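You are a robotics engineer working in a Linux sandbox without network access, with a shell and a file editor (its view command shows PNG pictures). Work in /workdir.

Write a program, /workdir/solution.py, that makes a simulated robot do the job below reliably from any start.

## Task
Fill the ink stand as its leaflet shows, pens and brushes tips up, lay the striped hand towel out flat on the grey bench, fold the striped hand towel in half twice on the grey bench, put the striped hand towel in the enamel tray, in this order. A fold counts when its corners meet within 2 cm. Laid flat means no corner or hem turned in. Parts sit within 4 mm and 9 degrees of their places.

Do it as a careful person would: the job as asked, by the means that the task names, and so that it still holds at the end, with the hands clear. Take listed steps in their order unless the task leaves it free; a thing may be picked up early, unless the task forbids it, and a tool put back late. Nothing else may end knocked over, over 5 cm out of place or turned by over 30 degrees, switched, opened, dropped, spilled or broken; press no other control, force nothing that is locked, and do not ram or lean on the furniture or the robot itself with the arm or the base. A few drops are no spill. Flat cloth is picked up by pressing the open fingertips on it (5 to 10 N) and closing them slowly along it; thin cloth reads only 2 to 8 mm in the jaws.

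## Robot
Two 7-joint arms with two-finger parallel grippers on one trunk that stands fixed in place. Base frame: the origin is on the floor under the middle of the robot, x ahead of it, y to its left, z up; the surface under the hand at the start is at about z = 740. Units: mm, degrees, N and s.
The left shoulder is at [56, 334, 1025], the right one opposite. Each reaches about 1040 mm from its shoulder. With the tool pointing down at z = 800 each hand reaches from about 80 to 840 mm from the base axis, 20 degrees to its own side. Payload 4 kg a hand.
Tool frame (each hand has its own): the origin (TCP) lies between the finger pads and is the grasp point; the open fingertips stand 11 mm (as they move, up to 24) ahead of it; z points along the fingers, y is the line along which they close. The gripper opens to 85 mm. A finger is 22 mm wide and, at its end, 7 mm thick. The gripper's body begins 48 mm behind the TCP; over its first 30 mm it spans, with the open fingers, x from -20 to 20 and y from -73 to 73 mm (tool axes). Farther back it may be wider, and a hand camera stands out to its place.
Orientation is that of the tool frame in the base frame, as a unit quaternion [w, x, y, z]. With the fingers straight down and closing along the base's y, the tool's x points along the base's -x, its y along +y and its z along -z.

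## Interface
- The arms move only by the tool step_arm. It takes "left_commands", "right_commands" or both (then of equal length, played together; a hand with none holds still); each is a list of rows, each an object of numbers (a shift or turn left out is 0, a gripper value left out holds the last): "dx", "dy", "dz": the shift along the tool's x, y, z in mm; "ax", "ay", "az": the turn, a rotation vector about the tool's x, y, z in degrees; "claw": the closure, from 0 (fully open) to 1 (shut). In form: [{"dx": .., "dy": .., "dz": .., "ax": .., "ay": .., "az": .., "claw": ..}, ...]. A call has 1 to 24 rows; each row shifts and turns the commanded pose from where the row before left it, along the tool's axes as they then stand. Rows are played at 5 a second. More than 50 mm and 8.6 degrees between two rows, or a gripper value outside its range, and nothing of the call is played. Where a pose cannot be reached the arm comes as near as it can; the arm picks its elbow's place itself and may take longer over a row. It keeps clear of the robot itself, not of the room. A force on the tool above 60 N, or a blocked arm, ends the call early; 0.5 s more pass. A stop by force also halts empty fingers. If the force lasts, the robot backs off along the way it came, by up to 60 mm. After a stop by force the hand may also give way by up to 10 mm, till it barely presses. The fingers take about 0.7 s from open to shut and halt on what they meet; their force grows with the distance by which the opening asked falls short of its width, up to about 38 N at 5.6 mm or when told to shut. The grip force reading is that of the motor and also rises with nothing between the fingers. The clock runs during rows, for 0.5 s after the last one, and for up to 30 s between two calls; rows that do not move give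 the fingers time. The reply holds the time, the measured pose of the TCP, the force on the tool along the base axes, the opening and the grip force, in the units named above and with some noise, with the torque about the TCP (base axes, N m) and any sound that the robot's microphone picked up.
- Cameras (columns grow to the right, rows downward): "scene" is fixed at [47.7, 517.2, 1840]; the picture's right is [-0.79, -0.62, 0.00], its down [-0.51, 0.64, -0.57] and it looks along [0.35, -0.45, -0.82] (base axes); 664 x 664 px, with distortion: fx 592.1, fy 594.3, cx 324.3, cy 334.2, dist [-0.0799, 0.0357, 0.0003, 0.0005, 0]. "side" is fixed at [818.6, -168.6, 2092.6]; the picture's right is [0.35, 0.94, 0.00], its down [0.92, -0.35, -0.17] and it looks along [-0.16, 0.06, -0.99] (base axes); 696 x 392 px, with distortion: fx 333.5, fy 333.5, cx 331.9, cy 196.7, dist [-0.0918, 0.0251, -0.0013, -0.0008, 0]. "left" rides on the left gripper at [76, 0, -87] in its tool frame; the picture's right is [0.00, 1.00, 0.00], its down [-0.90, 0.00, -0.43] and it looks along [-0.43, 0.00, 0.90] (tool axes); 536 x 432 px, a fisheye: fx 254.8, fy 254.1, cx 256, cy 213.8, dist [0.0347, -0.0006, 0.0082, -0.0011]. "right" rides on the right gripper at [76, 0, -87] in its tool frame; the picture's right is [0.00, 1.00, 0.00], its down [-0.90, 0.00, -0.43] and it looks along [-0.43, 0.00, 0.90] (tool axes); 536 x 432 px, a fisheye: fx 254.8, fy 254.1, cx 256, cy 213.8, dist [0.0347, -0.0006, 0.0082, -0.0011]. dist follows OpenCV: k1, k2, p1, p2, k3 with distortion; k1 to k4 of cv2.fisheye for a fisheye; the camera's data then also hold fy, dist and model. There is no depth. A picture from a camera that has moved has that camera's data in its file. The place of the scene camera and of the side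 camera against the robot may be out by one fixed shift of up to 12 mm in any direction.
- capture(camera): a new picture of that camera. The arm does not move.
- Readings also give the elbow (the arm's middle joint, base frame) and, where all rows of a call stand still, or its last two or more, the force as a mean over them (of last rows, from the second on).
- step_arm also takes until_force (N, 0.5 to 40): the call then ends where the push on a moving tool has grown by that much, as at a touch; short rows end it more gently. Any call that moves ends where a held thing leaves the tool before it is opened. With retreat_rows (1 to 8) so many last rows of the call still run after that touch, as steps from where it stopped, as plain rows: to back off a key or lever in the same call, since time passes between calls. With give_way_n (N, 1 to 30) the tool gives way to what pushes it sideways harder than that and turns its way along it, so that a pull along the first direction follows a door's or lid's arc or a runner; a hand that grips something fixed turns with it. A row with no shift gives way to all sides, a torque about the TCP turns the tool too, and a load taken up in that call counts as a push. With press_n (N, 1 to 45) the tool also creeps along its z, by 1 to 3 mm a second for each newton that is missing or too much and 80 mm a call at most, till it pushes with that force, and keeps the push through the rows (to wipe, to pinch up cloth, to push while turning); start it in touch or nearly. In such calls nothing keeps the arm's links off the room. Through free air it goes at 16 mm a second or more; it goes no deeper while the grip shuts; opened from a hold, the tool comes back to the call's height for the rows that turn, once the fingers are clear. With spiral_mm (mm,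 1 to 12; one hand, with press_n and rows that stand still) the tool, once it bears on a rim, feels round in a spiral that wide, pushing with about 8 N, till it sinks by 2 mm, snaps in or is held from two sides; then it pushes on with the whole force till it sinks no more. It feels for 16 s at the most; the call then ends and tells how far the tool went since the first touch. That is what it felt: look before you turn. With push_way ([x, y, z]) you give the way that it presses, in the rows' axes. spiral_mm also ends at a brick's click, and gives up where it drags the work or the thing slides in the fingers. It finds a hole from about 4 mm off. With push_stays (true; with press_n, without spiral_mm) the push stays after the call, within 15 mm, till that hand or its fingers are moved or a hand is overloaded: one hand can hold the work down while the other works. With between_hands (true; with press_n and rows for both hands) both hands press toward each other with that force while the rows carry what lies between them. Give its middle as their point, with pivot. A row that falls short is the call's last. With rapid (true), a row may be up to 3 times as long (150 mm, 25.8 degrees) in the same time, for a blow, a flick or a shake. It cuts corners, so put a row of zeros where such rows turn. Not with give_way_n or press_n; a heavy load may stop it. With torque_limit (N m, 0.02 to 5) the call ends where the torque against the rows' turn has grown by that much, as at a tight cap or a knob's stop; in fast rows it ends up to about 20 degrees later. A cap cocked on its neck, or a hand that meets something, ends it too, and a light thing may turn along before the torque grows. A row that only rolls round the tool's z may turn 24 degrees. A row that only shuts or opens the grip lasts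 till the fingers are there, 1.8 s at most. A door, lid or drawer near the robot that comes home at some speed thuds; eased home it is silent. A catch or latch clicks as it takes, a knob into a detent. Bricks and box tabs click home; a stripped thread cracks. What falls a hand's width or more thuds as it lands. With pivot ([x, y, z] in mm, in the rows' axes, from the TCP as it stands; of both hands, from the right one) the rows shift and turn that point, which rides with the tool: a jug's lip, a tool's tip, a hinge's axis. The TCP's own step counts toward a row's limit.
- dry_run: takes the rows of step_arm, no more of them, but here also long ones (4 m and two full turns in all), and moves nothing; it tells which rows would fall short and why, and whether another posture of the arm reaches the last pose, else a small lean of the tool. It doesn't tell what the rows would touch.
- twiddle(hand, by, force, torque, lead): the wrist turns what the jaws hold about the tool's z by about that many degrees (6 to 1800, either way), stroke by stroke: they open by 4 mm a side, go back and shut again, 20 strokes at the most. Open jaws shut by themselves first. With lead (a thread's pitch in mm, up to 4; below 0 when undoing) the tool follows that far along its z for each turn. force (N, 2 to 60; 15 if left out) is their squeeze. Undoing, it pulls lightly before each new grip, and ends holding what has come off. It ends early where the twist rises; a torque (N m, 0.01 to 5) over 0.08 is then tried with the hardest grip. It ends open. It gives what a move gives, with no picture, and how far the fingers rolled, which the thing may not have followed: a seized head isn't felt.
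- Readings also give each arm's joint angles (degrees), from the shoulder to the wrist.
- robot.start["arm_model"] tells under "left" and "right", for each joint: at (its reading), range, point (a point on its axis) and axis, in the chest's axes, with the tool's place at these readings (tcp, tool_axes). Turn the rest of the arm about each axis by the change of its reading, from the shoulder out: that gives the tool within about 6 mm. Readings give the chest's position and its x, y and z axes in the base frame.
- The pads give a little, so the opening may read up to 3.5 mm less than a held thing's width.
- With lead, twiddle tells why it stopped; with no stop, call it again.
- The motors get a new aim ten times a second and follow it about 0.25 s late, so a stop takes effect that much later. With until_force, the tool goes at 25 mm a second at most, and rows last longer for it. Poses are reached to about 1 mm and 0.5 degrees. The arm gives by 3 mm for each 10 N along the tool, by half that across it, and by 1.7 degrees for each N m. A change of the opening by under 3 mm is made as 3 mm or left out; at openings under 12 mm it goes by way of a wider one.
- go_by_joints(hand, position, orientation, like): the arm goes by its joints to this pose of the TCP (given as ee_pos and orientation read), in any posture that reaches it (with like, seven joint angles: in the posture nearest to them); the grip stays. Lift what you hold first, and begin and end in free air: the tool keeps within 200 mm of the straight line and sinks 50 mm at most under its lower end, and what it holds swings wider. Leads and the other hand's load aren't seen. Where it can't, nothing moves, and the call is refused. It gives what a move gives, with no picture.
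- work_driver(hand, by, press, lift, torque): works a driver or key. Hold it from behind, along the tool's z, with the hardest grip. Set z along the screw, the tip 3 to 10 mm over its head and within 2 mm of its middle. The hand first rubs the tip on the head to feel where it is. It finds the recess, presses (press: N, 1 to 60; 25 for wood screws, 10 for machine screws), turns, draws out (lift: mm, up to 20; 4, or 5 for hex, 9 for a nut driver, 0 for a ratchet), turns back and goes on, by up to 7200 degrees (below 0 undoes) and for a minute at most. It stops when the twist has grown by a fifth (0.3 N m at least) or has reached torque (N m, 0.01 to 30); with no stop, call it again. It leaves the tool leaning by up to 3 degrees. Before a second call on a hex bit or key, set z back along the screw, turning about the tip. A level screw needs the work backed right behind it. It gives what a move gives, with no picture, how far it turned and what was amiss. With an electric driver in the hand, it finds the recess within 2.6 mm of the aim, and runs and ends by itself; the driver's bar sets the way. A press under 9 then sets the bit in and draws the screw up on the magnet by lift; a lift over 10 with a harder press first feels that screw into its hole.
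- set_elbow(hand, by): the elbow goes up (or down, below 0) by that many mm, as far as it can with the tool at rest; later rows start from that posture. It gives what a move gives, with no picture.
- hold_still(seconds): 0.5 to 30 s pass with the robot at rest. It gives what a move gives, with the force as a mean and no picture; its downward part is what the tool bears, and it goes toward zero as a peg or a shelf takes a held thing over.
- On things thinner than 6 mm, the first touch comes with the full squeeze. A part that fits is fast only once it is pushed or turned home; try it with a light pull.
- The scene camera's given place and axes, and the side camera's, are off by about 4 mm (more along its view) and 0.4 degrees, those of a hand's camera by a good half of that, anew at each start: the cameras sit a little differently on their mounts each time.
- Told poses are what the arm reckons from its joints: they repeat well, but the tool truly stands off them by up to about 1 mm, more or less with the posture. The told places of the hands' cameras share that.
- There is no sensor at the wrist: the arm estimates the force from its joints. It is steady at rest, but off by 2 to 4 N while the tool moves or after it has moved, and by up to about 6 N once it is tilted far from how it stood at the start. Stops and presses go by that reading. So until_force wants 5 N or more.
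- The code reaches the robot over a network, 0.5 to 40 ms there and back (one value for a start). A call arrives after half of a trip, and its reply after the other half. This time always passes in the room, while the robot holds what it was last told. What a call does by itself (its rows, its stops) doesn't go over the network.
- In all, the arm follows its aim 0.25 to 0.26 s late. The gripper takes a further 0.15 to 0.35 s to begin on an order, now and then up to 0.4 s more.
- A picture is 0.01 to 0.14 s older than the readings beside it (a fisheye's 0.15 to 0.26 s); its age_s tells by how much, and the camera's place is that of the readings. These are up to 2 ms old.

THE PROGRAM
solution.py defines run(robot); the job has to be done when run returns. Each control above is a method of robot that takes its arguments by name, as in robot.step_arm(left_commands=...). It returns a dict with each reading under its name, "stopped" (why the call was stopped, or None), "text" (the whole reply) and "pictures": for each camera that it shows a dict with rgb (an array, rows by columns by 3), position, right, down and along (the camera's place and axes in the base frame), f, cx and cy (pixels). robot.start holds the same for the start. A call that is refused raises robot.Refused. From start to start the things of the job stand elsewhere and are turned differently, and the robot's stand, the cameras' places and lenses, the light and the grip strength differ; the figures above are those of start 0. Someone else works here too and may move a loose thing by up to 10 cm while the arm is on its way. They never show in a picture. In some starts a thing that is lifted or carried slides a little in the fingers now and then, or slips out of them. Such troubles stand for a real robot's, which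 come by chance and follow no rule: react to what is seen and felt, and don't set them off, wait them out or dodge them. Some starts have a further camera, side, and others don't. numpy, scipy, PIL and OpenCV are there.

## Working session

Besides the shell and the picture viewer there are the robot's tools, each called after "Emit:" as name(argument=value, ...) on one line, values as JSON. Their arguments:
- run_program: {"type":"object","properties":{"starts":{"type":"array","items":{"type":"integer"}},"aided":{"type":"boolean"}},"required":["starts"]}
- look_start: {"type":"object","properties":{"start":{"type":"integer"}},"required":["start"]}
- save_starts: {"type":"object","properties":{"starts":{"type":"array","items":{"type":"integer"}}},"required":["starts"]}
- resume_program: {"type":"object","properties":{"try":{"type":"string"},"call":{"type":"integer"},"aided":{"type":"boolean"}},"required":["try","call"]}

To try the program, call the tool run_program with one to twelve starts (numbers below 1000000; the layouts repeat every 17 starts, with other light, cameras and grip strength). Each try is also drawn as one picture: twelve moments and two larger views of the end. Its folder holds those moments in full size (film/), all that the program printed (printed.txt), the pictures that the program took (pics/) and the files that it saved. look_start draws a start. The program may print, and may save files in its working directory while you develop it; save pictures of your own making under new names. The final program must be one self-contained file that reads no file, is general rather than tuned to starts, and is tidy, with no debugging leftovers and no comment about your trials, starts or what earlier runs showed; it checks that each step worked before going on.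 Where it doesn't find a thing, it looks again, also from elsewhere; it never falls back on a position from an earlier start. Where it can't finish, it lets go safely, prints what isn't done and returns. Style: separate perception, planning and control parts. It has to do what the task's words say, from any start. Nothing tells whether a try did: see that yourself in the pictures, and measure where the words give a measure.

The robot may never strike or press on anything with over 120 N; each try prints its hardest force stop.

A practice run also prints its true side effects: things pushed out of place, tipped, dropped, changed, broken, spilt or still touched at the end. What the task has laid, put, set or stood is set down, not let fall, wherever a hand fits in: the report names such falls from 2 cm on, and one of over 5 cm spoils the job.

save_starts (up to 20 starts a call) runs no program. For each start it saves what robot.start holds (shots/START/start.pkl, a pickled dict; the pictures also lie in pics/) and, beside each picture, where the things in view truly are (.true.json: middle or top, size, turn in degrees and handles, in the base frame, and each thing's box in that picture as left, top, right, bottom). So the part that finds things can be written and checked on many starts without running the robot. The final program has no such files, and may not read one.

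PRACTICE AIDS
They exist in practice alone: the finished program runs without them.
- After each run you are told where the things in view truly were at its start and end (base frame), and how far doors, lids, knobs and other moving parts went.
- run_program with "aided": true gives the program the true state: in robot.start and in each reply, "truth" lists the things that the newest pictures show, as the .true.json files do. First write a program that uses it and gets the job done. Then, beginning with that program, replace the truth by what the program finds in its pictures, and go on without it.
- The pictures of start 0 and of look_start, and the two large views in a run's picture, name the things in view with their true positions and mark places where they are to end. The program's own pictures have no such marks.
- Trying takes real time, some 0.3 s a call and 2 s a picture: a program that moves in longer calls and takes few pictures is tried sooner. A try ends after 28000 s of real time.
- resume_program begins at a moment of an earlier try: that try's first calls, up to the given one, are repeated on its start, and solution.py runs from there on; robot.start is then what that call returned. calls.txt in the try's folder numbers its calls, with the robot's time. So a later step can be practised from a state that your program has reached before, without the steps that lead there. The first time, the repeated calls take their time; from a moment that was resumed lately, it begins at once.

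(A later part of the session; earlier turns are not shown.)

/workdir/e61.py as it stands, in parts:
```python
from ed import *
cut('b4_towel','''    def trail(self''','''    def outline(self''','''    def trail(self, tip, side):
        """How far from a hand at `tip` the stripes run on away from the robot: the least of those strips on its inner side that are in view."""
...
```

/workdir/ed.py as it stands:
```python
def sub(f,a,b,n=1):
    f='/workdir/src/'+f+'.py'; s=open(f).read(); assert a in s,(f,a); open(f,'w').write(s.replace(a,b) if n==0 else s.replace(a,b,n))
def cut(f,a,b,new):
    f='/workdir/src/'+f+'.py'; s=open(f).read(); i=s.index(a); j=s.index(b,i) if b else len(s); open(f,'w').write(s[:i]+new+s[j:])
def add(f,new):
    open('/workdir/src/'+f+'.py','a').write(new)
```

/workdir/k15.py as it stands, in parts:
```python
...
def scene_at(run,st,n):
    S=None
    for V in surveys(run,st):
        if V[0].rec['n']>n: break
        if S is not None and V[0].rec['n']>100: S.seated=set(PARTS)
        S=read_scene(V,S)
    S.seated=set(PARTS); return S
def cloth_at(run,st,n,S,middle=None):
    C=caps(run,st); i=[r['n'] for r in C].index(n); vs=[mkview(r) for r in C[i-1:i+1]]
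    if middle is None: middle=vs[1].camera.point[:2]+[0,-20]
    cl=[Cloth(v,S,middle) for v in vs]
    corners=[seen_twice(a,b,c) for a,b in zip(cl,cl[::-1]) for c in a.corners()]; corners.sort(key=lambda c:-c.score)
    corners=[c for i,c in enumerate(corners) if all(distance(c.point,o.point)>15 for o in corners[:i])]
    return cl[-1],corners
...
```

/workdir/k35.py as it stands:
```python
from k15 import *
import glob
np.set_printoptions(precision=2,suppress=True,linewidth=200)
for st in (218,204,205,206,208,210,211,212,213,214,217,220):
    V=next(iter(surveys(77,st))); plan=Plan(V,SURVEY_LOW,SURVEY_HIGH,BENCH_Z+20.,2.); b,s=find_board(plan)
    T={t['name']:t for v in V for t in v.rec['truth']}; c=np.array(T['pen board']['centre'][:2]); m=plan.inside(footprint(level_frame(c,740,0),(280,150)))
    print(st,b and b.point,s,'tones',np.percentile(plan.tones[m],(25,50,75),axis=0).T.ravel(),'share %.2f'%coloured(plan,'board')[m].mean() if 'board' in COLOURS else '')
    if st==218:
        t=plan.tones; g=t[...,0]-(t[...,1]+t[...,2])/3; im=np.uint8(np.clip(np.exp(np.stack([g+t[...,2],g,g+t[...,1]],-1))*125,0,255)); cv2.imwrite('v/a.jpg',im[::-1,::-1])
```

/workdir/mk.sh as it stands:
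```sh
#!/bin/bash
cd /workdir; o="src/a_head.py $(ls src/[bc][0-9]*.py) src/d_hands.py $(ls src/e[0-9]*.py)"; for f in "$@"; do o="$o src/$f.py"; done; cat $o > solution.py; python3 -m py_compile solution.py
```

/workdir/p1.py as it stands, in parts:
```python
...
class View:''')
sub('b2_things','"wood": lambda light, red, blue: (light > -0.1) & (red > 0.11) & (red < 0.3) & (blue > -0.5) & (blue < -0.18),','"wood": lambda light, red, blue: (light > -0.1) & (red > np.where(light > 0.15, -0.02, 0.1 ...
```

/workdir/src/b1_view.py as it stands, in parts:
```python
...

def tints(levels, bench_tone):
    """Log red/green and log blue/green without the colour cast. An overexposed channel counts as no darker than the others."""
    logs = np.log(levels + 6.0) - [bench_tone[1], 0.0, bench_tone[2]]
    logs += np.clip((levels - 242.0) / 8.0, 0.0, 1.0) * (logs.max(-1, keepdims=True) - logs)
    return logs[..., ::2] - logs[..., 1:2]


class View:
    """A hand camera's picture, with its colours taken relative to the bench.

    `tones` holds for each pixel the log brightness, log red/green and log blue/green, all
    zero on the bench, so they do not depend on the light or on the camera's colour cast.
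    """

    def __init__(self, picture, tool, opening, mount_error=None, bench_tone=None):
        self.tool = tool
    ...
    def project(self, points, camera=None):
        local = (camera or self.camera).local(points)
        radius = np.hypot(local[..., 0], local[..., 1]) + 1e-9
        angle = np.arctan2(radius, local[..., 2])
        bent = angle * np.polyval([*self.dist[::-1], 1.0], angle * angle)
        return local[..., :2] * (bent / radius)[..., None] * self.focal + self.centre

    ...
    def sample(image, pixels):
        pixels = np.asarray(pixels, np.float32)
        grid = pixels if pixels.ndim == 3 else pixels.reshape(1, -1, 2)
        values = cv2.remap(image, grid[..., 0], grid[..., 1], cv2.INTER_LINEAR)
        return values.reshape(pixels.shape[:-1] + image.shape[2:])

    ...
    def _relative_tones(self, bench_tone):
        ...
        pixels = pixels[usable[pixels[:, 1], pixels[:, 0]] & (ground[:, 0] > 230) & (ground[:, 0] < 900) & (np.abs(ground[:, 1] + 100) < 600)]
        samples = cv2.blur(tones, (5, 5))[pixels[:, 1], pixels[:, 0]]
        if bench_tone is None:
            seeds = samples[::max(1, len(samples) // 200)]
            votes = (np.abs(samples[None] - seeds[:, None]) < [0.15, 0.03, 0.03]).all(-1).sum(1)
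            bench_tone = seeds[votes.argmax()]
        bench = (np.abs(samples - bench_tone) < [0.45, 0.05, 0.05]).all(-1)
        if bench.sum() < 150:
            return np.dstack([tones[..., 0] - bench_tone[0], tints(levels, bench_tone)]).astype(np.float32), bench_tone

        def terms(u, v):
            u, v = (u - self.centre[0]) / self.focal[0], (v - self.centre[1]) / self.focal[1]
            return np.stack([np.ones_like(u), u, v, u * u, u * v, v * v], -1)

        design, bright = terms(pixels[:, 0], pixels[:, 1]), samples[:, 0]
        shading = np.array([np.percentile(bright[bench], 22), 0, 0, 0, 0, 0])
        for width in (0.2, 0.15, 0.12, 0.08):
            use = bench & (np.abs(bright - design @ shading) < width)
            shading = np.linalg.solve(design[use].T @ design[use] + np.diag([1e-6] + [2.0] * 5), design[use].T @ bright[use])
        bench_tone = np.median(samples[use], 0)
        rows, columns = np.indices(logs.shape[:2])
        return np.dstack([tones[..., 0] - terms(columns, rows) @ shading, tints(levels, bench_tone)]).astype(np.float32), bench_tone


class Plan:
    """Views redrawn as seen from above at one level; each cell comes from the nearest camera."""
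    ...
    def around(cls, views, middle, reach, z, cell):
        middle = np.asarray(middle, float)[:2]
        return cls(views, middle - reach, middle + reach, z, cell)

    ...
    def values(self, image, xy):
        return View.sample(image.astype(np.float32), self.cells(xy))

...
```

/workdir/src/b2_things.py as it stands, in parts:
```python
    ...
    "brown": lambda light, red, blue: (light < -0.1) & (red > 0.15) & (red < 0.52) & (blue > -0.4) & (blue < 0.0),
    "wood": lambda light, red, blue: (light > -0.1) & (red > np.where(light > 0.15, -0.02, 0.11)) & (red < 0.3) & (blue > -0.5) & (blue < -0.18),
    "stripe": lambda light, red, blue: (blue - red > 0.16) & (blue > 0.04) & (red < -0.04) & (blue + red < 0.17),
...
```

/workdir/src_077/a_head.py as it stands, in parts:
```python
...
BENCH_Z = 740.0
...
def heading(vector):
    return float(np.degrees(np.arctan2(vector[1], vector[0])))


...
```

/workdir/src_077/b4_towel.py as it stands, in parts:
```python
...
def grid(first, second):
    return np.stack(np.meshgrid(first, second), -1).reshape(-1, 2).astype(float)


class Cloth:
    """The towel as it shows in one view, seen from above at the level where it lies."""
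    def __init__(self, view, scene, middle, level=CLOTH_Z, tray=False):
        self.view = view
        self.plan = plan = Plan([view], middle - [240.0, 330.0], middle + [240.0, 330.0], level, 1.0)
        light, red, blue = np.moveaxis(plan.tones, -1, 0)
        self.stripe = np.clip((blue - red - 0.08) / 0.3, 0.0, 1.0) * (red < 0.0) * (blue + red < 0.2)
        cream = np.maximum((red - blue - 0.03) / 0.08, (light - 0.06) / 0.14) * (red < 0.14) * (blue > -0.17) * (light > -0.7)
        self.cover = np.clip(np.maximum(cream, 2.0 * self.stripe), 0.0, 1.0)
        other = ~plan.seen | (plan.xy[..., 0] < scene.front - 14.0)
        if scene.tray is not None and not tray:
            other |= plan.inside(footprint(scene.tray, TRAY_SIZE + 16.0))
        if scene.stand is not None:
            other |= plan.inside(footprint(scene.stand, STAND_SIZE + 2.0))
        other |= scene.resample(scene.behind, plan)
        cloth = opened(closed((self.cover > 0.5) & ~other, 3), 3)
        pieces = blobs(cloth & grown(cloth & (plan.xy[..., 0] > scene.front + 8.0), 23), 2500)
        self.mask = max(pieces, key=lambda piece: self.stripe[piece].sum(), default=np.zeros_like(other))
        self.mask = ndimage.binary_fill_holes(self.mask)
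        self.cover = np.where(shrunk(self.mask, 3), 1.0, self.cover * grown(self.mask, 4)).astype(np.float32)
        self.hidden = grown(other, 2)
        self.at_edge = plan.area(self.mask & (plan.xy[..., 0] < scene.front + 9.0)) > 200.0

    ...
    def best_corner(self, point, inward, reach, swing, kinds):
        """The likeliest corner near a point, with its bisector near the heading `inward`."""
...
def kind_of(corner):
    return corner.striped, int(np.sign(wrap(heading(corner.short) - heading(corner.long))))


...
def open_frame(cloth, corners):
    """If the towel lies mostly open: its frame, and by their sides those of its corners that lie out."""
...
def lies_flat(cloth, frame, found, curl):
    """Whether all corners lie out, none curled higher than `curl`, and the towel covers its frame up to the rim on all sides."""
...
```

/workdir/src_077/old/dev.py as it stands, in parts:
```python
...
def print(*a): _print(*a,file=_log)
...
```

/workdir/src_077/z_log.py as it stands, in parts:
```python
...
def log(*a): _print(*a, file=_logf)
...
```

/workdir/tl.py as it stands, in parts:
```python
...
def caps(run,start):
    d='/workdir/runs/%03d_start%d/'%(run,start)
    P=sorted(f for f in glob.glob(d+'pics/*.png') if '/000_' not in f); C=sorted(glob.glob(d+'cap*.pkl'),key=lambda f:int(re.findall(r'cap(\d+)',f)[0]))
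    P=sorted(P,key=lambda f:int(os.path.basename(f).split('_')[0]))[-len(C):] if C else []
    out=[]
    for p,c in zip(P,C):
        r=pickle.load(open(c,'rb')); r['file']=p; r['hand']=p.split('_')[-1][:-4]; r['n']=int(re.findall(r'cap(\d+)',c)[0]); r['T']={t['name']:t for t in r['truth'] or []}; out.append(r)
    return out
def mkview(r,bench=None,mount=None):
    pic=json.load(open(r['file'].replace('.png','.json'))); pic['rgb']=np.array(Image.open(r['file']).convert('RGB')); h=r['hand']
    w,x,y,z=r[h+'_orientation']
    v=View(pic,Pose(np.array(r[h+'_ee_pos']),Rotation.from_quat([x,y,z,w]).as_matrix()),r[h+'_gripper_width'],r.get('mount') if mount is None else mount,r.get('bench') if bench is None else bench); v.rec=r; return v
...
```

View /workdir/v/a.jpg

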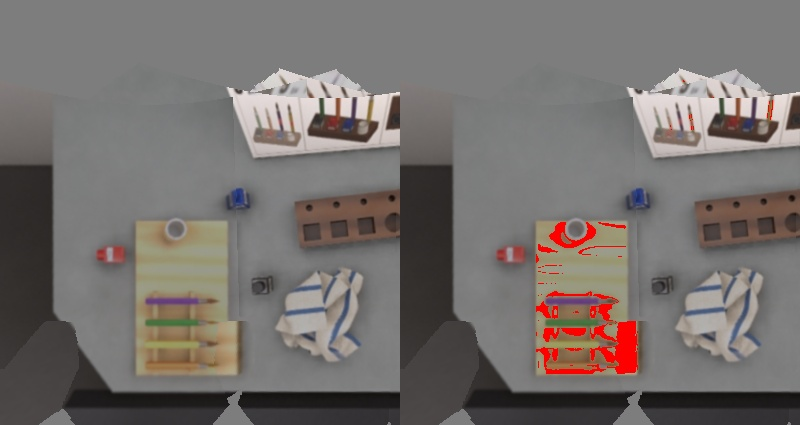

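View /workdir/v/b.jpg

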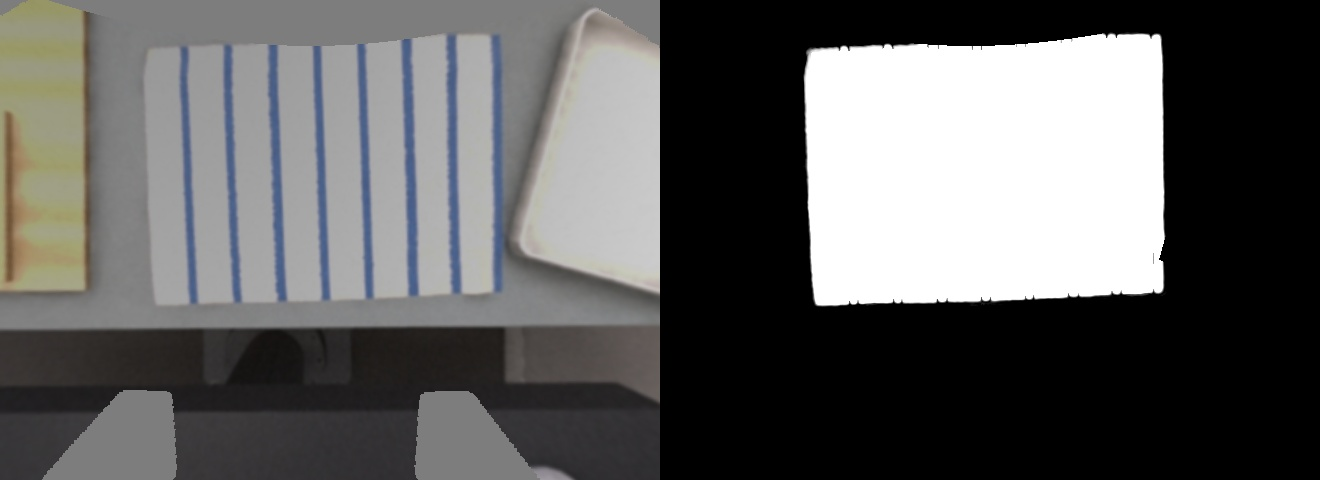

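```bash
cd /workdir; python3 - <<'E'
from ed import *
sub('b2_things','(red > np.where(light > 0.15, -0.02, 0.11))','(red > -0.03)')
E
./mk.sh z_log y6; python3 k35.py | cut -c1-60; python3 - <<'E'
from k15 import *
np.set_printoptions(precision=2,suppress=True,linewidth=200)
S=scene_at(77,208,400)
for n in (500,540,581):
    cl,co=cloth_at(77,208,n,S); T=[t for t in cl.view.rec['truth'] if t['name'].startswith('str')][0]
    print(n,T['own_corners'])
    for c in co:
        b=cl.best_corner(c.point,heading(c.long+c.short),4.,10.,[kind_of(c)])
        def mean(image,off): return cl.plan.values(image,b.point+off[:,:1]*b.long+off[:,1:]*b.short).mean()
        along, across = np.arange(2.0, 31.0, 4.0), np.arange(4.0, 27.0, 5.0); first=0 if c.striped else 36.4; bare=1-np.maximum(cl.cover,.5*cl.hidden)
        print('  ',c.point,c.striped,'%.2f %.2f h%.0f'%(c.score,b.score,c.height),np.array([mean(bare,grid(along,[-2.5,-6.])),mean(bare,grid([-2.5,-6.],along)),mean(cl.cover,grid(along,[2.,5.])),mean(cl.cover,grid([2.,5.],along)),mean(cl.stripe,grid([first+2.5,first+5.5],across))]),np.array([mean(cl.stripe,grid([a],across)) for a in first+np.arange(-4,14,2.)]))
E
```

```text
218 [403. 205. 749.] [304. 204.] tones [-0.12  0.03  0.12  0
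204 [444. 269. 749.] [310. 184.] tones [-0.17  0.05  0.17  0
205 [404.56 167.33 749.  ] [307.72 211.73] tones [-0.17  0.0
206 [401. 206. 749.] [308. 206.] tones [-0.16  0.09  0.18  0
208 [446. 207. 749.] [310. 200.] tones [-0.13  0.08  0.15  0
210 [401. 207. 749.] [312. 200.] tones [-0.17  0.    0.13  0
211 [401. 113. 749.] [312. 200.] tones [-0.17  0.03  0.19  0
212 [497. 209. 749.] [312. 200.] tones [-0.14  0.04  0.17  0
213 [403. 117. 749.] [308. 196.] tones [-0.17  0.04  0.17  0
214 [403. 207. 749.] [312. 196.] tones [-0.13  0.09  0.19  0
217 [400. 162. 749.] [310. 202.] tones [-0.19  0.07  0.18  0
220 [403. 211. 749.] [312. 204.] tones [-0.15  0.1   0.18  0
500 [[538.0, -293.0, 741.0], [516.0, 52.0, 752.0], [270.0, 52.0, 742.0], [285.0, -295.0, 753.0]]
   [ 539.35 -295.29] True 0.97 0.96 h0 [1.   1.   0.97 1.   0.98] [0.   0.   0.29 0.89 1.   1.   0.97 0.39 0.  ]
   [ 282.05 -302.22] True 0.78 0.74 h10 [1.   0.8  0.94 0.99 0.98] [0.   0.09 0.47 0.91 1.   0.99 0.84 0.35 0.01]
   [267.99  50.14] False 0.47 0.94 h0 [1.   1.   0.98 0.98 0.97] [0.   0.2  0.92 1.   1.   0.81 0.1  0.   0.  ]
   [514.76  62.73] False 0.21 0.40 h0 [0.73 0.95 0.75 0.82 0.92] [0.01 0.2  0.56 0.91 1.   0.8  0.33 0.04 0.  ]
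540 [[282.0, -294.0, 742.0], [276.0, 54.0, 741.0], [530.0, 60.0, 741.0], [536.0, -293.0, 741.0]]
   [ 535.12 -297.75] True 0.92 0.90 h13 [0.98 1.   0.97 0.97 0.97] [0.   0.03 0.45 0.91 0.98 1.   0.9  0.18 0.  ]
   [ 282.14 -298.11] True 0.84 0.82 h3 [0.98 0.86 0.99 1.   1.  ] [0.   0.09 0.53 0.98 1.   1.   0.73 0.09 0.  ]
   [271.7   52.51] False 0.83 0.88 h0 [0.98 1.   0.96 0.96 0.95] [0.   0.04 0.65 1.   1.   0.73 0.05 0.   0.  ]
   [515.04  41.33] False 0.49 0.00 h41 [0. 0. 1. 1. 0.] [0. 0. 0. 0. 0. 0. 0. 0. 0.]
581 [[537.0, -293.0, 741.0], [522.0, 56.0, 751.0], [271.0, 52.0, 741.0], [281.0, -293.0, 742.0]]
   [ 280.52 -296.31] True 0.82 0.82 h5 [0.96 0.87 0.98 0.99 1.  ] [0.   0.05 0.48 0.97 1.   1.   0.69 0.06 0.  ]
   [524.86  60.8 ] False 0.70 0.65 h3 [1.   0.99 0.9  0.85 0.8 ] [0.   0.24 0.93 1.   0.97 0.39 0.01 0.   0.  ]
   [ 538.82 -293.63] True 0.70 0.92 h3 [0.95 0.99 0.97 1.   1.  ] [0.   0.06 0.51 0.98 1.   0.99 0.66 0.09 0.  ]
   [267.39  50.36] False 0.48 0.95 h0 [0.98 1.   0.99 0.99 0.99] [0.   0.1  0.82 1.   1.   0.9  0.16 0.   0.  ]
```

```bash
cd /workdir; python3 - <<'E'
from ed import *
cut('b1_view','def tints(','class View:','''def balanced_tones(levels, bench_light, bench_tone):
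    """Tones without the bench's light and colour cast.

    An overexposed channel counts as no darker than the others, and a pixel with two of them as clearly brighter than the bench.
    """
    logs, burnt = np.log(levels + 6.0), np.clip((levels - 242.0) / 8.0, 0.0, 1.0)
    light = logs.mean(-1) - bench_light
    light += np.median(burnt, -1) * np.maximum(0.0, 0.25 - light)
    logs = logs - [bench_tone[1], 0.0, bench_tone[2]]
    logs += burnt * (logs.max(-1, keepdims=True) - logs)
    return np.dstack([light, logs[..., ::2] - logs[..., 1:2]]).astype(np.float32)


''')
sub('b1_view','np.dstack([tones[..., 0] - bench_tone[0], tints(levels, bench_tone)]).astype(np.float32)','balanced_tones(levels, bench_tone[0], bench_tone)')
sub('b1_view','np.dstack([tones[..., 0] - terms(columns, rows) @ shading, tints(levels, bench_tone)]).astype(np.float32)','balanced_tones(levels, terms(columns, rows) @ shading, bench_tone)')
E
./mk.sh z_log y6; python3 - <<'E'
from k15 import *
np.set_printoptions(precision=2,suppress=True,linewidth=200)
S=scene_at(77,208,400); C=caps(77,208)
for n in (500,540,581):
    cl,co=cloth_at(77,208,n,S); fr,found=open_frame(cl,co); print(n,cl.area/354/256,[round(c.score,2) for c in co],list(found),lies_flat(cl,fr,found,16))
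i=[r['n'] for r in C].index(581); cl=Cloth(mkview(C[i-1]),S,cl.view.camera.point[:2]+[0,-20])
t=cl.plan.tones; g=t[...,0]-(t[...,1]+t[...,2])/3; im=np.uint8(np.clip(np.exp(np.stack([g+t[...,2],g,g+t[...,1]],-1))*125,0,255))
cv2.imwrite('v/b.jpg',np.hstack([im[::-1,::-1],np.dstack([np.uint8(cl.cover[::-1,::-1]*255)]*3),np.pad(cl.view.rgb[...,::-1],((0,48),(0,0),(0,0)))]))
E
python3 sv.py 77
```

```text
500 1.0072055967514124 [0.97, 0.78, 0.47] [(1, -1), (-1, -1)] False
540 1.0132525600282485 [0.92, 0.84, 0.83, 0.49] [(1, -1), (-1, 1), (-1, -1)] False
581 1.0078787076271187 [0.82, 0.75, 0.7, 0.48] [(1, 1), (1, -1), (-1, -1)] False
77 204 0 [6 ] [541 orange:MISS] [553 orange:MISS]
77 205 1 [5 ] [18 ]
77 206 2 [4 ] [16 ]
77 208 4 [4 ] [433 ]
77 210 6 [5 ] [18 ]
77 211 7 [4 ] [16 ]
77 212 8 [4 ] [16 ]
77 213 9 [4 ] [170 green:MISS] [182 green:MISS] [420 green:MISS]
77 214 10 [4 ] [16 ]
77 217 13 [5 black:unseen] [17 black:unseen]
77 218 14 [4 ] [205 ]
77 220 16 [4 ] [16 ]
```

View /workdir/v/b.jpg

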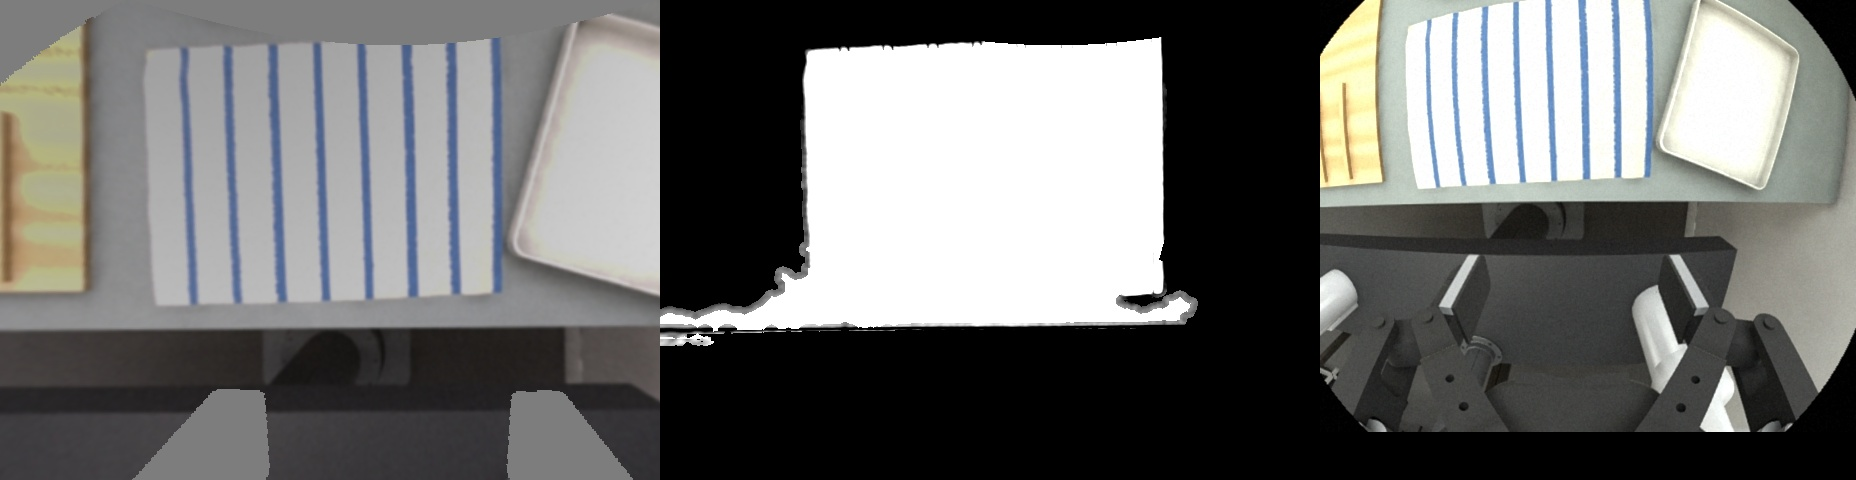

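```bash
cd /workdir; cat > k37.py <<'E'
from k15 import *
import sys
np.set_printoptions(precision=2,suppress=True,linewidth=200)
for run,st in ((77,208),(77,218),(77,213),(76,97),(76,15)):
    S=scene_at(run,st,400); C=caps(run,st); out=[]
    ns=[b['n'] for a,b in zip(C,C[1:]) if a['tag'].startswith('inspect') and b['tag'].startswith('inspect') and b['n']-a['n']<5 and b['hand']=='right' and [t for t in b['truth'] if t['name'].startswith('str') and t.get('lies_open',0)>0.95]]
    for n in ns[:3]:
        cl,co=cloth_at(run,st,n,S); fr,found=open_frame(cl,co); print(run,st,n,'%.3f'%(cl.area/354/256),[round(c.score,2) for c in co],len(found),fr and lies_flat(cl,fr,found,16),cl.view.camera.point,fr and fr.point[:2],flush=True)
E
python3 k37.py > v/before.txt; python3 - <<'E'
from ed import *
cut('b1_view','def balanced_tones(','class View:','''def balanced_tones(levels, bench_light, bench_tone):
    """Tones without the bench's light and colour cast. An overexposed channel counts as no darker than it would be in white."""
    white = np.array([0.045, 0.0, -0.02])
    logs, burnt = np.log(levels + 6.0), np.clip((levels - 242.0) / 8.0, 0.0, 1.0)
    light = logs.mean(-1) - bench_light
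    light += np.median(burnt, -1) * np.maximum(0.0, 0.25 - light)
    logs = logs - [bench_tone[1], 0.0, bench_tone[2]]
    logs += burnt * ((logs - white).max(-1, keepdims=True) + white - logs)
    return np.dstack([light, logs[..., ::2] - logs[..., 1:2]]).astype(np.float32)


''')
sub('b4_towel','''        cream = np.maximum((red - blue - 0.03) / 0.08, (light - 0.06) / 0.14) * (red < 0.14)''','''        bright = np.minimum((light - 0.06) / 0.14, (red - blue - 0.01) / 0.05)
        cream = np.maximum((red - blue - 0.03) / 0.08, bright) * (red < 0.14)''')
E
./mk.sh z_log y6; python3 k37.py > v/after.txt; paste -d'\n' v/before.txt v/after.txt; python3 sv.py 77 49
```

```text
77 208 500 1.007 [0.97, 0.78, 0.47] 2 False [ 405.33 -103.52 1082.  ] [ 405.75 -121.83]
77 208 500 1.002 [0.94, 0.81, 0.73] 3 False [ 405.33 -103.52 1082.  ] [ 403.67 -121.73]
77 208 540 1.013 [0.92, 0.84, 0.83, 0.49] 3 False [ 405.13 -104.41 1083.88] [ 404.35 -121.43]
77 208 540 1.008 [0.9, 0.81, 0.75, 0.72] 4 True [ 405.13 -104.41 1083.88] [ 405.08 -121.21]
77 208 581 1.008 [0.82, 0.75, 0.7, 0.48] 3 False [ 334.84 -103.6  1083.37] [ 404.   -118.92]
77 208 581 1.001 [0.82, 0.79, 0.73, 0.67] 4 True [ 334.84 -103.6  1083.37] [ 403.14 -121.27]
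77 218 269 1.016 [1.0, 0.97, 0.96, 0.74] 4 True [ 345.44  -87.93 1086.37] [ 346.   -109.12]
77 218 269 1.007 [0.91, 0.84, 0.75, 0.7] 4 True [ 345.44  -87.93 1086.37] [ 346.14 -109.76]
77 218 498 1.013 [1.0, 0.96, 0.89, 0.57] 4 True [ 347.94  -87.73 1086.67] [ 348.45 -107.93]
77 218 498 1.004 [0.9, 0.89, 0.87, 0.6] 4 True [ 347.94  -87.73 1086.67] [ 347.38 -106.78]
77 218 511 1.011 [1.0, 0.95, 0.86, 0.59] 4 True [ 347.95  -87.93 1086.17] [ 348.69 -107.57]
77 218 511 1.006 [0.92, 0.85, 0.84, 0.58] 4 True [ 347.95  -87.93 1086.17] [ 348.68 -107.1 ]
77 213 271 1.013 [0.92, 0.86, 0.83, 0.31] 3 False [ 361.09 -167.34 1089.18] [ 360.4  -188.69]
77 213 271 1.012 [0.91, 0.86, 0.83, 0.31] 3 False [ 361.09 -167.34 1089.18] [ 360.45 -188.63]
77 213 285 1.018 [0.9, 0.87, 0.85, 0.38] 3 False [ 361.4  -167.35 1089.27] [ 359.9  -185.48]
77 213 285 1.018 [0.88, 0.87, 0.85, 0.39] 3 False [ 361.4  -167.35 1089.27] [ 359.8  -185.47]
77 213 328 1.020 [0.9, 0.77, 0.74, 0.73] 4 True [ 290.69 -162.16 1089.77] [ 365.71 -188.1 ]
77 213 328 1.020 [0.9, 0.77, 0.73, 0.73] 4 True [ 290.69 -162.16 1089.77] [ 365.58 -188.  ]
76 97 88 1.011 [0.97, 0.92, 0.9, 0.88] 4 True [ 385.9 -122.7 1085.4] [ 388.53 -141.17]
76 97 88 1.011 [0.96, 0.91, 0.9, 0.87] 4 True [ 385.9 -122.7 1085.4] [ 388.48 -141.78]
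76 97 101 1.011 [0.97, 0.91, 0.9, 0.85] 4 True [ 385.9 -121.4 1084.6] [ 388.25 -139.69]
76 97 101 1.011 [0.96, 0.9, 0.89, 0.85] 4 True [ 385.9 -121.4 1084.6] [ 388.44 -139.98]
76 15 70 1.015 [0.99, 0.97, 0.92, 0.9] 4 True [ 442.8  -18.5 1084.9] [442.81 -40.37]
76 15 70 1.015 [0.99, 0.96, 0.92, 0.9] 4 True [ 442.8  -18.5 1084.9] [442.51 -40.93]
76 15 83 1.017 [0.98, 0.92, 0.91, 0.91] 4 True [ 443.2  -18.4 1084.9] [443.54 -41.42]
76 15 83 1.016 [0.98, 0.96, 0.92, 0.91] 4 True [ 443.2  -18.4 1084.9] [443.46 -41.4 ]
77 204 0 [6 ] [541 orange:MISS] [553 orange:MISS]
77 205 1 [5 ] [18 ]
77 206 2 [4 ] [16 ]
77 208 4 [4 ] [433 ]
77 210 6 [5 ] [18 ]
77 211 7 [4 ] [16 ]
77 212 8 [4 ] [16 ]
77 213 9 [4 ] [170 green:MISS] [182 green:MISS] [420 green:MISS]
77 214 10 [4 ] [16 ]
77 217 13 [5 black:unseen] [17 black:unseen]
77 218 14 [4 ] [205 ]
77 220 16 [4 ] [16 ]
49 51 0 [4 ] [282 ] [468 ]
49 53 2 [5 ] [26 ] [318 ]
49 54 3 [4 ] [23 ] [399 ]
49 55 4 [4 ] [111 ] [306 ]
49 56 5 [4 ] [340 ]
49 57 6 [4 ] [24 ] [118 ] [366 ]
49 59 8 [5 ] [26 ] [267 ]
49 60 9 [4 ] [396 ]
49 61 10 [5 ] [25 ] [70 ] [433 ]
49 64 13 [4 black:unseen] [24 ] [403 ]
49 65 14 [5 ] [335 ]
49 80 12 [5 ] [25 ] [311 ]
```

```bash
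cd /workdir; for d in 062_start63 073_start151 076_start15 076_start80 076_start97 077_start213 062_start80; do echo == $d; n=$(grep -n 'fold dragged' runs/$d/log.txt | head -1 | cut -d: -f1); sed -n "$((n-8)),$((n))p" runs/$d/log.txt | cut -c1-150; done; ls runs/077_start213/*.jpg | tail -12; ls runs/076_start97/*.jpg runs/076_start80/*.jpg | tr '\n' ' '
```

```text
== 062_start63
  #122 t273 R 14 [ 366.4 -202.5  851.2] w78.3 g0 F [ 0.1 -1.  -0.2]  
  #123 t276 R 2 [ 367.  -202.   776.3] w78.3 g0 F [0.8 0.2 0.1] {'until_force': 10.0} 
  #124 t278 R 7 [ 367.4 -202.3  757.7] w78.3 g0 F [ 0.6 -0.9  0.9] {'press_n': 9.0} 
  #125 t285 R 12 [ 366.8 -201.8  766.9] w10.5 g32 F [-0.3 -1.6  8.3] {'press_n': 9.0} 
  #126 t285 R 1 [ 366.6 -202.6  775.7] w10.1 g31 F [ 0.3 -1.5 -2.2]  
* #126 t285 took {'right': (10.1, None)} r->c3:153 | open 0.21 top 44 z [10  6  4  1]
  #127 t291 R 24 [ 417.2 -478.6  819.6] w9.7 g31 F [-0.3 -0.2 -1.6]  
  #128 t292 R 6 [ 416.9 -530.7  780.9] w9.7 g31 F [-0.3 -1.   0.3]  
* #128 t292 fold dragged meet [7 3 4 5 3 9] y [-373 -375 -374 -373] x [149 145 148 153] | open 0.19 top 50 z [11  9  8  5]
== 073_start151
  #120 t257 R 8 [ 393.9 -103.1  848.7] w56.4 g0 F [-1.   1.   0.1]  
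  #121 t260 R 2 [ 393.8 -103.   773.2] w56.4 g0 F [-0.4  0.4 -0.7] {'until_force': 10.0} 
  #122 t262 R 7 [ 393.2 -102.1  761.3] w57.5 g3 F [-2.8 -1.1  8.8] {'press_n': 9.0} 
  #123 t264 R 8 [394.8 -74.  766.3] w12.0 g25 F [-1.4 -1.4  9.8] {'press_n': 9.0} 
  #124 t266 R 1 [393.1 -73.7 773.8] w9.2 g24 F [-0.7  1.2 -0.5]  
* #124 t266 took {'right': (9.2, None)} r->c0:144 | open 0.22 top 31 z [1 3 4 6]
  #125 t271 R 24 [ 476.9 -326.3  835.7] w4.4 g26 F [-1.6  1.5 -1.2]  
  #126 t274 R 10 [ 478.4 -398.2  780.4] w4.4 g26 F [-0.9  0.1  1.1]  
* #126 t274 fold dragged meet [4 3 5 5 7 4] y [-266 -269 -267 -267] x [122 118 115 120] | open 0.22 top 36 z [5 6 7 9]
== 076_start15
  #126 t278 R 8 [ 390.4 -102.1  850.8] w56.4 g0 F [0.4 0.4 1.4]  
  #127 t281 R 2 [ 390.1 -102.   774.6] w56.4 g0 F [-0.1 -0.3  1.5] {'until_force': 10.0} 
  #128 t283 R 7 [ 390.  -101.5  762.2] w56.4 g0 F [-0.2  0.3  0.9] {'press_n': 9.0} 
  #129 t286 R 8 [391.1 -72.5 766.3] w12.4 g19 F [-0.2 -2.2  9.9] {'press_n': 9.0} 
  #130 t286 R 1 [389.8 -73.7 774.1] w12.1 g19 F [-0.7  1.1  1.3]  
* #130 t286 took {'right': (12.1, None)} lay [ 5  4 -1] [16  3  2] r->c3:147 | open 0.23 top 30 z [1 2 4 6]
  #131 t292 R 24 [ 476.6 -325.6  835.9] w12.1 g18 F [0.5 0.  0.6]  
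  #132 t295 R 10 [ 478.4 -396.6  780.6] w12.1 g18 F [-0.7 -0.2  1.7]  
* #132 t295 fold dragged meet [ 8  3  8 14  8 13] y [-263 -269 -266 -263] x [115 110 108 122] | open 0.24 top 36 z [ 5  7  8 10]
== 076_start80
  #165 t371 R 1 [ 343.  -202.7  849. ] w56.5 g0 F [ 0.8 -0.6  0.9]  
  #166 t374 R 2 [ 342.5 -203.   773.2] w56.5 g0 F [-0.8  0.4  0.1] {'until_force': 10.0} 
  #167 t376 R 7 [ 342.7 -201.8  761.4] w57.2 g2 F [ 0.1 -1.3  9.3] {'press_n': 9.0} 
  #168 t378 R 8 [ 343.2 -174.   766.4] w6.8 g21 F [ 1.1 -1.7  7.6] {'press_n': 9.0} 
  #169 t379 R 1 [ 343.7 -173.9  775.8] w6.5 g20 F [ 0.4  0.  -0.2]  
* #169 t379 took {'right': (6.5, None)} lay [11  3  5] [ 4 -2 -1] r->c0:148 | open 0.22 top 36 z [9 4 2 1]
  #170 t384 R 24 [ 416.1 -437.8  835.1] w6.0 g20 F [0.3 0.  0.3]  
  #171 t387 R 10 [ 400.3 -507.9  779.6] w6.0 g20 F [-0.5 -1.2  0.6]  
* #171 t387 fold dragged meet [17  6  8 14  9 19] y [-367 -369 -363 -355] x [108 103 105 117] | open 0.23 top 41 z [14  7  6  5]
== 076_start97
  #143 t308 R 1 [ 321.6 -212.4  850. ] w56.4 g0 F [-0.9  0.8  0.3]  
  #144 t312 R 2 [ 321.3 -211.5  774.7] w56.4 g0 F [-1.5 -1.  -0.6] {'until_force': 10.0} 
  #145 t314 R 7 [ 321.1 -211.3  761.5] w57.2 g3 F [-2.9  0.1  8.6] {'press_n': 9.0} 
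  #146 t316 R 8 [ 322.6 -184.   766.6] w8.0 g31 F [ 0.8 -1.9  9.8] {'press_n': 9.0} 
  #147 t317 R 1 [ 321.8 -183.1  776. ] w6.8 g28 F [ 1.4  1.3 -0.3]  
* #147 t317 took {'right': (6.8, None)} lay [-1 -3  4] [15  5  0] r->c0:137 | open 0.22 top 45 z [12  8  1  1]
  #148 t323 R 24 [ 411.  -438.3  834.1] w6.0 g24 F [-1.   0.5 -0.1]  
  #149 t325 R 10 [ 395.3 -507.3  779.6] w6.0 g24 F [-0.2 -1.8  2.1]  
* #149 t325 fold dragged meet [44 14 12 23 24 34] y [-385 -381 -367 -357] x [ 92 101 104 125] | open 0.23 top 53 z [16  9  5  5]
== 077_start213
  #389 t731 R 1 [ 332.3 -256.8  848.3] w56.3 g0 F [ 1.2  1.1 -2.2]  
  #390 t734 R 2 [ 332.6 -256.7  773.6] w56.3 g0 F [ 0.1  4.  -2.1] {'until_force': 10.0} 
  #391 t736 R 7 [ 332.3 -256.5  760.9] w58.3 g3 F [0.4 0.5 8.8] {'press_n': 9.0} 
  #392 t739 R 8 [ 332.3 -227.8  766.4] w10.4 g20 F [ 0.3 -0.4  6.7] {'press_n': 9.0} 
  #393 t740 R 1 [ 332.9 -227.6  776. ] w10.1 g17 F [-0.4  0.4 -0.5]  
* #393 t740 took {'right': (10.1, None)} lay [1 2 0] [ 6  0 -2] r->c1:142 | open 0.21 top 46 z [4 4 3 1]
  #394 t745 R 24 [ 361.8 -471.8  835.5] w8.8 g14 F [ 1.   2.  -2.3]  
  #395 t748 R 10 [ 349.5 -540.9  779.7] w8.8 g15 F [ 0.7  1.9 -0.6]  
* #395 t748 fold dragged meet [43  7 12 23 20 31] y [-416 -409 -404 -391] x [ 85  95 101 120] | open 0.23 top 47 z [5 5 6 9]
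== 062_start80
  #108 t243 R 13 [ 365.2 -196.   851.5] w78.0 g0 F [ 1.3 -0.3  1.2]  
  #109 t246 R 2 [ 365.3 -195.5  776.6] w78.0 g0 F [ 1.  -0.1  0.2] {'until_force': 10.0} 
  #110 t248 R 7 [ 365.5 -196.1  756.5] w78.0 g1 F [-0.7  0.1  4.2] {'press_n': 9.0} 
  #111 t255 R 12 [ 365.1 -195.3  767. ] w6.5 g26 F [-1.4 -1.   7.9] {'press_n': 9.0} 
  #112 t256 R 1 [ 365.2 -196.3  775.8] w6.0 g26 F [0.  0.3 0. ]  
* #112 t256 took {'right': (6.0, None)} r->c3:150 | open 0.19 top 49 z [7 6 5 1]
  #113 t261 R 24 [ 417.4 -476.   820. ] w6.0 g26 F [ 0.7  0.2 -0.2]  
  #114 t263 R 6 [ 416.1 -529.6  782.1] w6.0 g26 F [0.4 0.6 2.7]  
* #114 t263 fold dragged meet [24 15  4 15 13 27] y [-387 -389 -375 -373] x [123 121 128 143] | open 0.19 top 56 z [9 6 7 5]
runs/077_start213/i432.jpg
runs/077_start213/i449.jpg
runs/077_start213/i462.jpg
runs/077_start213/i473.jpg
runs/077_start213/i489.jpg
runs/077_start213/i503.jpg
runs/077_start213/i514.jpg
runs/077_start213/i532.jpg
runs/077_start213/i547.jpg
runs/077_start213/i569.jpg
runs/077_start213/i583.jpg
runs/077_start213/i597.jpg
runs/076_start80/i018.jpg runs/076_start80/i035.jpg runs/076_start80/i055.jpg runs/076_start80/i068.jpg runs/076_start80/i070.jpg runs/076_start80/i080.jpg runs/076_start80/i093.jpg runs/076_start80/i106.jpg runs/076_start80/i120.jpg runs/076_start80/i137.jpg runs/076_start80/i152.jpg runs/076_start80/i160.jpg runs/076_start80/i176.jpg runs/076_start97/i016.jpg runs/076_start97/i031.jpg runs/076_start97/i050.jpg runs/076_start97/i063.jpg runs/076_start97/i065.jpg runs/076_start97/i075.jpg runs/076_start97/i088.jpg runs/076_start97/i101.jpg runs/076_start97/i118.jpg runs/076_start97/i129.jpg runs/076_start97/i138.jpg runs/076_start97/i154.jpg 
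```

```bash
cd /workdir; python3 - <<'E'
from k15 import *
rows=[]
for run,st,ns in ((77,213,(384,400)),(76,97,(138,154)),(76,80,(160,176)),(62,80,(104,121)),(62,63,(118,135)),(76,15,(122,137))):
    C={r['n']:r for r in caps(run,st)}; col=[]
    for n in ns:
        v=mkview(C[n]); t=[t for t in C[n]['truth'] if t['name'].startswith('str')][0]; c=np.array(t['centre'][:2],float)
        P=Plan.around([v],c,125.,BENCH_Z+8,0.8); px=v.project(np.dstack([P.xy,np.full(P.xy.shape[:2],P.z)])); im=np.ascontiguousarray(v.sample(v.rgb,px)[::-1,::-1,::-1]); cv2.putText(im,'%d_%d'%(run,st),(3,18),0,.6,(0,0,255),2); col.append(im)
    rows.append(np.vstack(col))
cv2.imwrite('v/a.jpg',np.hstack(rows))
E
```

```text
(no output)
```

View /workdir/v/a.jpg

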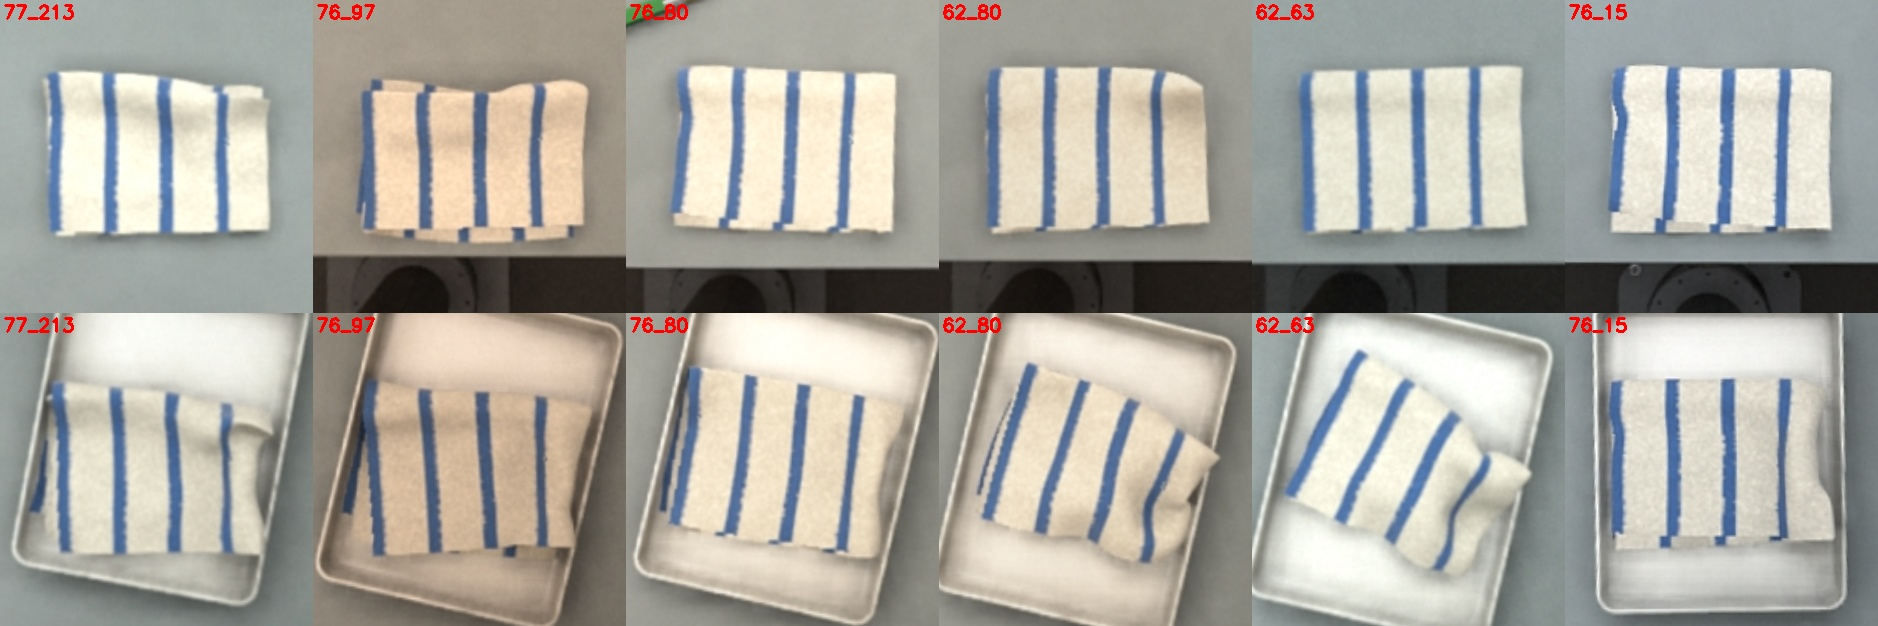

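```bash
cd /workdir; for d in runs/076_start{15,151,80,97,29,134,66} runs/077_start{213,218,208,204} runs/073_start151 runs/062_start{63,80,97}; do echo == $d; grep -E 'wings|fold (plan|laid|seen|spread)' $d/log.txt | grep -A3 -E 'wings' | grep -vE '^--|in tray' | cut -c1-200 | head -9; done 2>&1 | cut -c1-190
```

```text
== runs/076_start15
* #114 t249 wings area 0.26 [97.5 91. ] [336.3 -33.4] true [93 91 92 80] | open 0.35 top 64 z [2 1 1 2]
* #116 t259 fold laid 40.0 meet [10  3  5 17  7 15] x [31 26 24 41] | open 0.24 top 41 z [1 2 4 5]
* #122 t270 fold seen area 0.26 [391.2 -32.3] -0.7 181.3 137.2 95.0 meet [10  4  7 18  8 17] y [54 50 53 55] x [30 24 22 40] | open 0.26 top 13 z [1 2 4 5]
* #122 t270 fold spread 17.1 meet [10  4  7 18  8 17] y [54 50 53 55] x [30 24 22 40] | open 0.26 top 13 z [1 2 4 5]
== runs/076_start151
* #116 t253 wings area 0.26 [96.5 90. ] [335.9 -36.5] true [94 92 91 78] | open 0.35 top 63 z [2 1 1 2]
* #118 t263 fold laid 40.0 meet [12  4  6 19  7 17] x [36 31 29 48] | open 0.23 top 41 z [1 2 4 5]
* #124 t274 fold seen area 0.26 [392.8 -34.4] -2.7 181.7 138.2 94.6 meet [10  3  7 18  8 16] y [55 51 53 54] x [35 29 27 45] | open 0.27 top 13 z [1 2 4 5]
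* #124 t274 fold spread 17.9 meet [10  3  7 18  8 16] y [55 51 53 54] x [35 29 27 45] | open 0.27 top 13 z [1 2 4 5]
== runs/076_start80
* #152 t337 wings area 0.24 [85.5 85.5] [ 287.4 -137. ] true [81 81 86 85] | open 0.33 top 62 z [3 1 1 3]
* #154 t347 fold laid 40.0 meet [11  2 13  4 13  5] x [43 31 31 35] | open 0.23 top 40 z [8 4 2 1]
* #160 t359 fold seen area 0.25 [ 345.6 -133.3] -2.5 181.5 133.5 94.8 meet [12  2 12  3 13  4] y [-43 -46 -45 -47] x [41 30 30 33] | open 0.27 top 15 z [9 4 2 1]
* #160 t359 fold spread 12.1 meet [12  2 12  3 13  4] y [-43 -46 -45 -47] x [41 30 30 33] | open 0.27 top 15 z [9 4 2 1]
== runs/076_start97
* #129 t276 wings area 0.30 [101.  98.] [ 278.8 -152.6] true [96 96 99 95] | open 0.4 top 34 z [7 3 4 5]
* #132 t286 fold laid 40.0 meet [17  8  2 15  9 17] x [23 23 21 36] | open 0.25 top 30 z [10  8  1  1]
* #138 t298 fold seen area 0.25 [ 321.5 -139.5] 0.0 189.0 134.0 89.4 meet [17  8  2 16  9 17] y [-54 -55 -51 -45] x [23 22 20 35] | open 0.26 top 30 z [10  8  1  1]
* #138 t298 fold spread 9.9 meet [17  8  2 16  9 17] y [-54 -55 -51 -45] x [23 22 20 35] | open 0.26 top 30 z [10  8  1  1]
== runs/076_start29
* #117 t256 wings area 0.27 [ 93.  100.5] [ 284.1 -144.3] true [94 97 92 92] | open 0.38 top 52 z [5 2 1 3]
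* #119 t265 fold laid 40.0 meet [19 19 14  4 16 23] x [27 14 31 35] | open 0.26 top 40 z [6 4 2 1]
* #125 t277 fold seen area 0.28 [ 323.4 -141.7] -2.9 192.8 147.3 88.7 meet [20 19 15  4 18 23] y [-44 -52 -61 -62] x [26 13 30 34] | open 0.28 top 20 z [7 4 2 1]
* #125 t277 fold spread 20.0 meet [20 19 15  4 18 23] y [-44 -52 -61 -62] x [26 13 30 34] | open 0.28 top 20 z [7 4 2 1]
== runs/076_start134
== runs/076_start66
== runs/077_start213
* #376 t697 wings area 0.26 [95. 94.] [ 232.7 -181.9] true [97 98 90 92] | open 0.36 top 51 z [3 1 1 2]
* #378 t707 fold laid 40.0 meet [ 8  7  5  6  3 12] x [69 66 71 77] | open 0.23 top 42 z [5 4 3 1]
* #384 t719 fold seen area 0.25 [ 331.5 -186.7] 0.0 183.0 134.0 91.1 meet [ 9  7  5  6  3 12] y [-102 -107 -101 -102] x [68 66 71 77] | open 0.25 top 29 z [4 4 3 1]
* #384 t719 fold spread 4.8 meet [ 9  7  5  6  3 12] y [-102 -107 -101 -102] x [68 66 71 77] | open 0.25 top 29 z [4 4 3 1]
== runs/077_start218
* #301 t486 wings area 0.25 [94.  91.5] [ 235.2 -109.7] true [95 95 92 76] | open 0.35 top 57 z [5 3 1 3]
* #303 t496 fold laid 40.0 meet [43 21  6 34 21 47] x [ 83  79  97 126] | open 0.22 top 44 z [1 2 3 8]
* #309 t508 fold seen area 0.25 [ 341.  -102.7] -3.1 188.0 133.7 89.6 meet [24 19  7  9 20 25] y [-21 -15  -5  -9] x [ 81  77  94 102] | open 0.25 top 27 z [1 2 3 5]
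* #511 t927 fold plan [0.0, 0.0] 40.0 [ 383.  -107.9] 0.0 24.1 meet [254 256 353 351 431 438] diag -6 x [270 282  26  16] | open 1.0 top 9 z [1 1 1 9]
* #543 t1019 wings area 0.25 [99.5 91.5] [ 236.4 -105.8] true [90 75 94 92] | open 0.35 top 63 z [5 2 4 1]
* #545 t1029 fold laid 40.0 meet [ 4 16 23  5  9 19] x [69 92 77 73] | open 0.24 top 41 z [6 7 1 4]
* #551 t1041 fold seen area 0.26 [ 337.  -108.4] 0.0 180.0 137.0 95.1 meet [ 5 15 23  6 10 19] y [-21 -18 -20 -23] x [68 91 77 72] | open 0.27 top 20 z [7 7 2 4]
* #551 t1041 fold spread 19.9 meet [ 5 15 23  6 10 19] y [-21 -18 -20 -23] x [68 91 77 72] | open 0.27 top 20 z [7 7 2 4]
== runs/077_start208
== runs/077_start204
== runs/073_start151
== runs/062_start63
== runs/062_start80
== runs/062_start97
```

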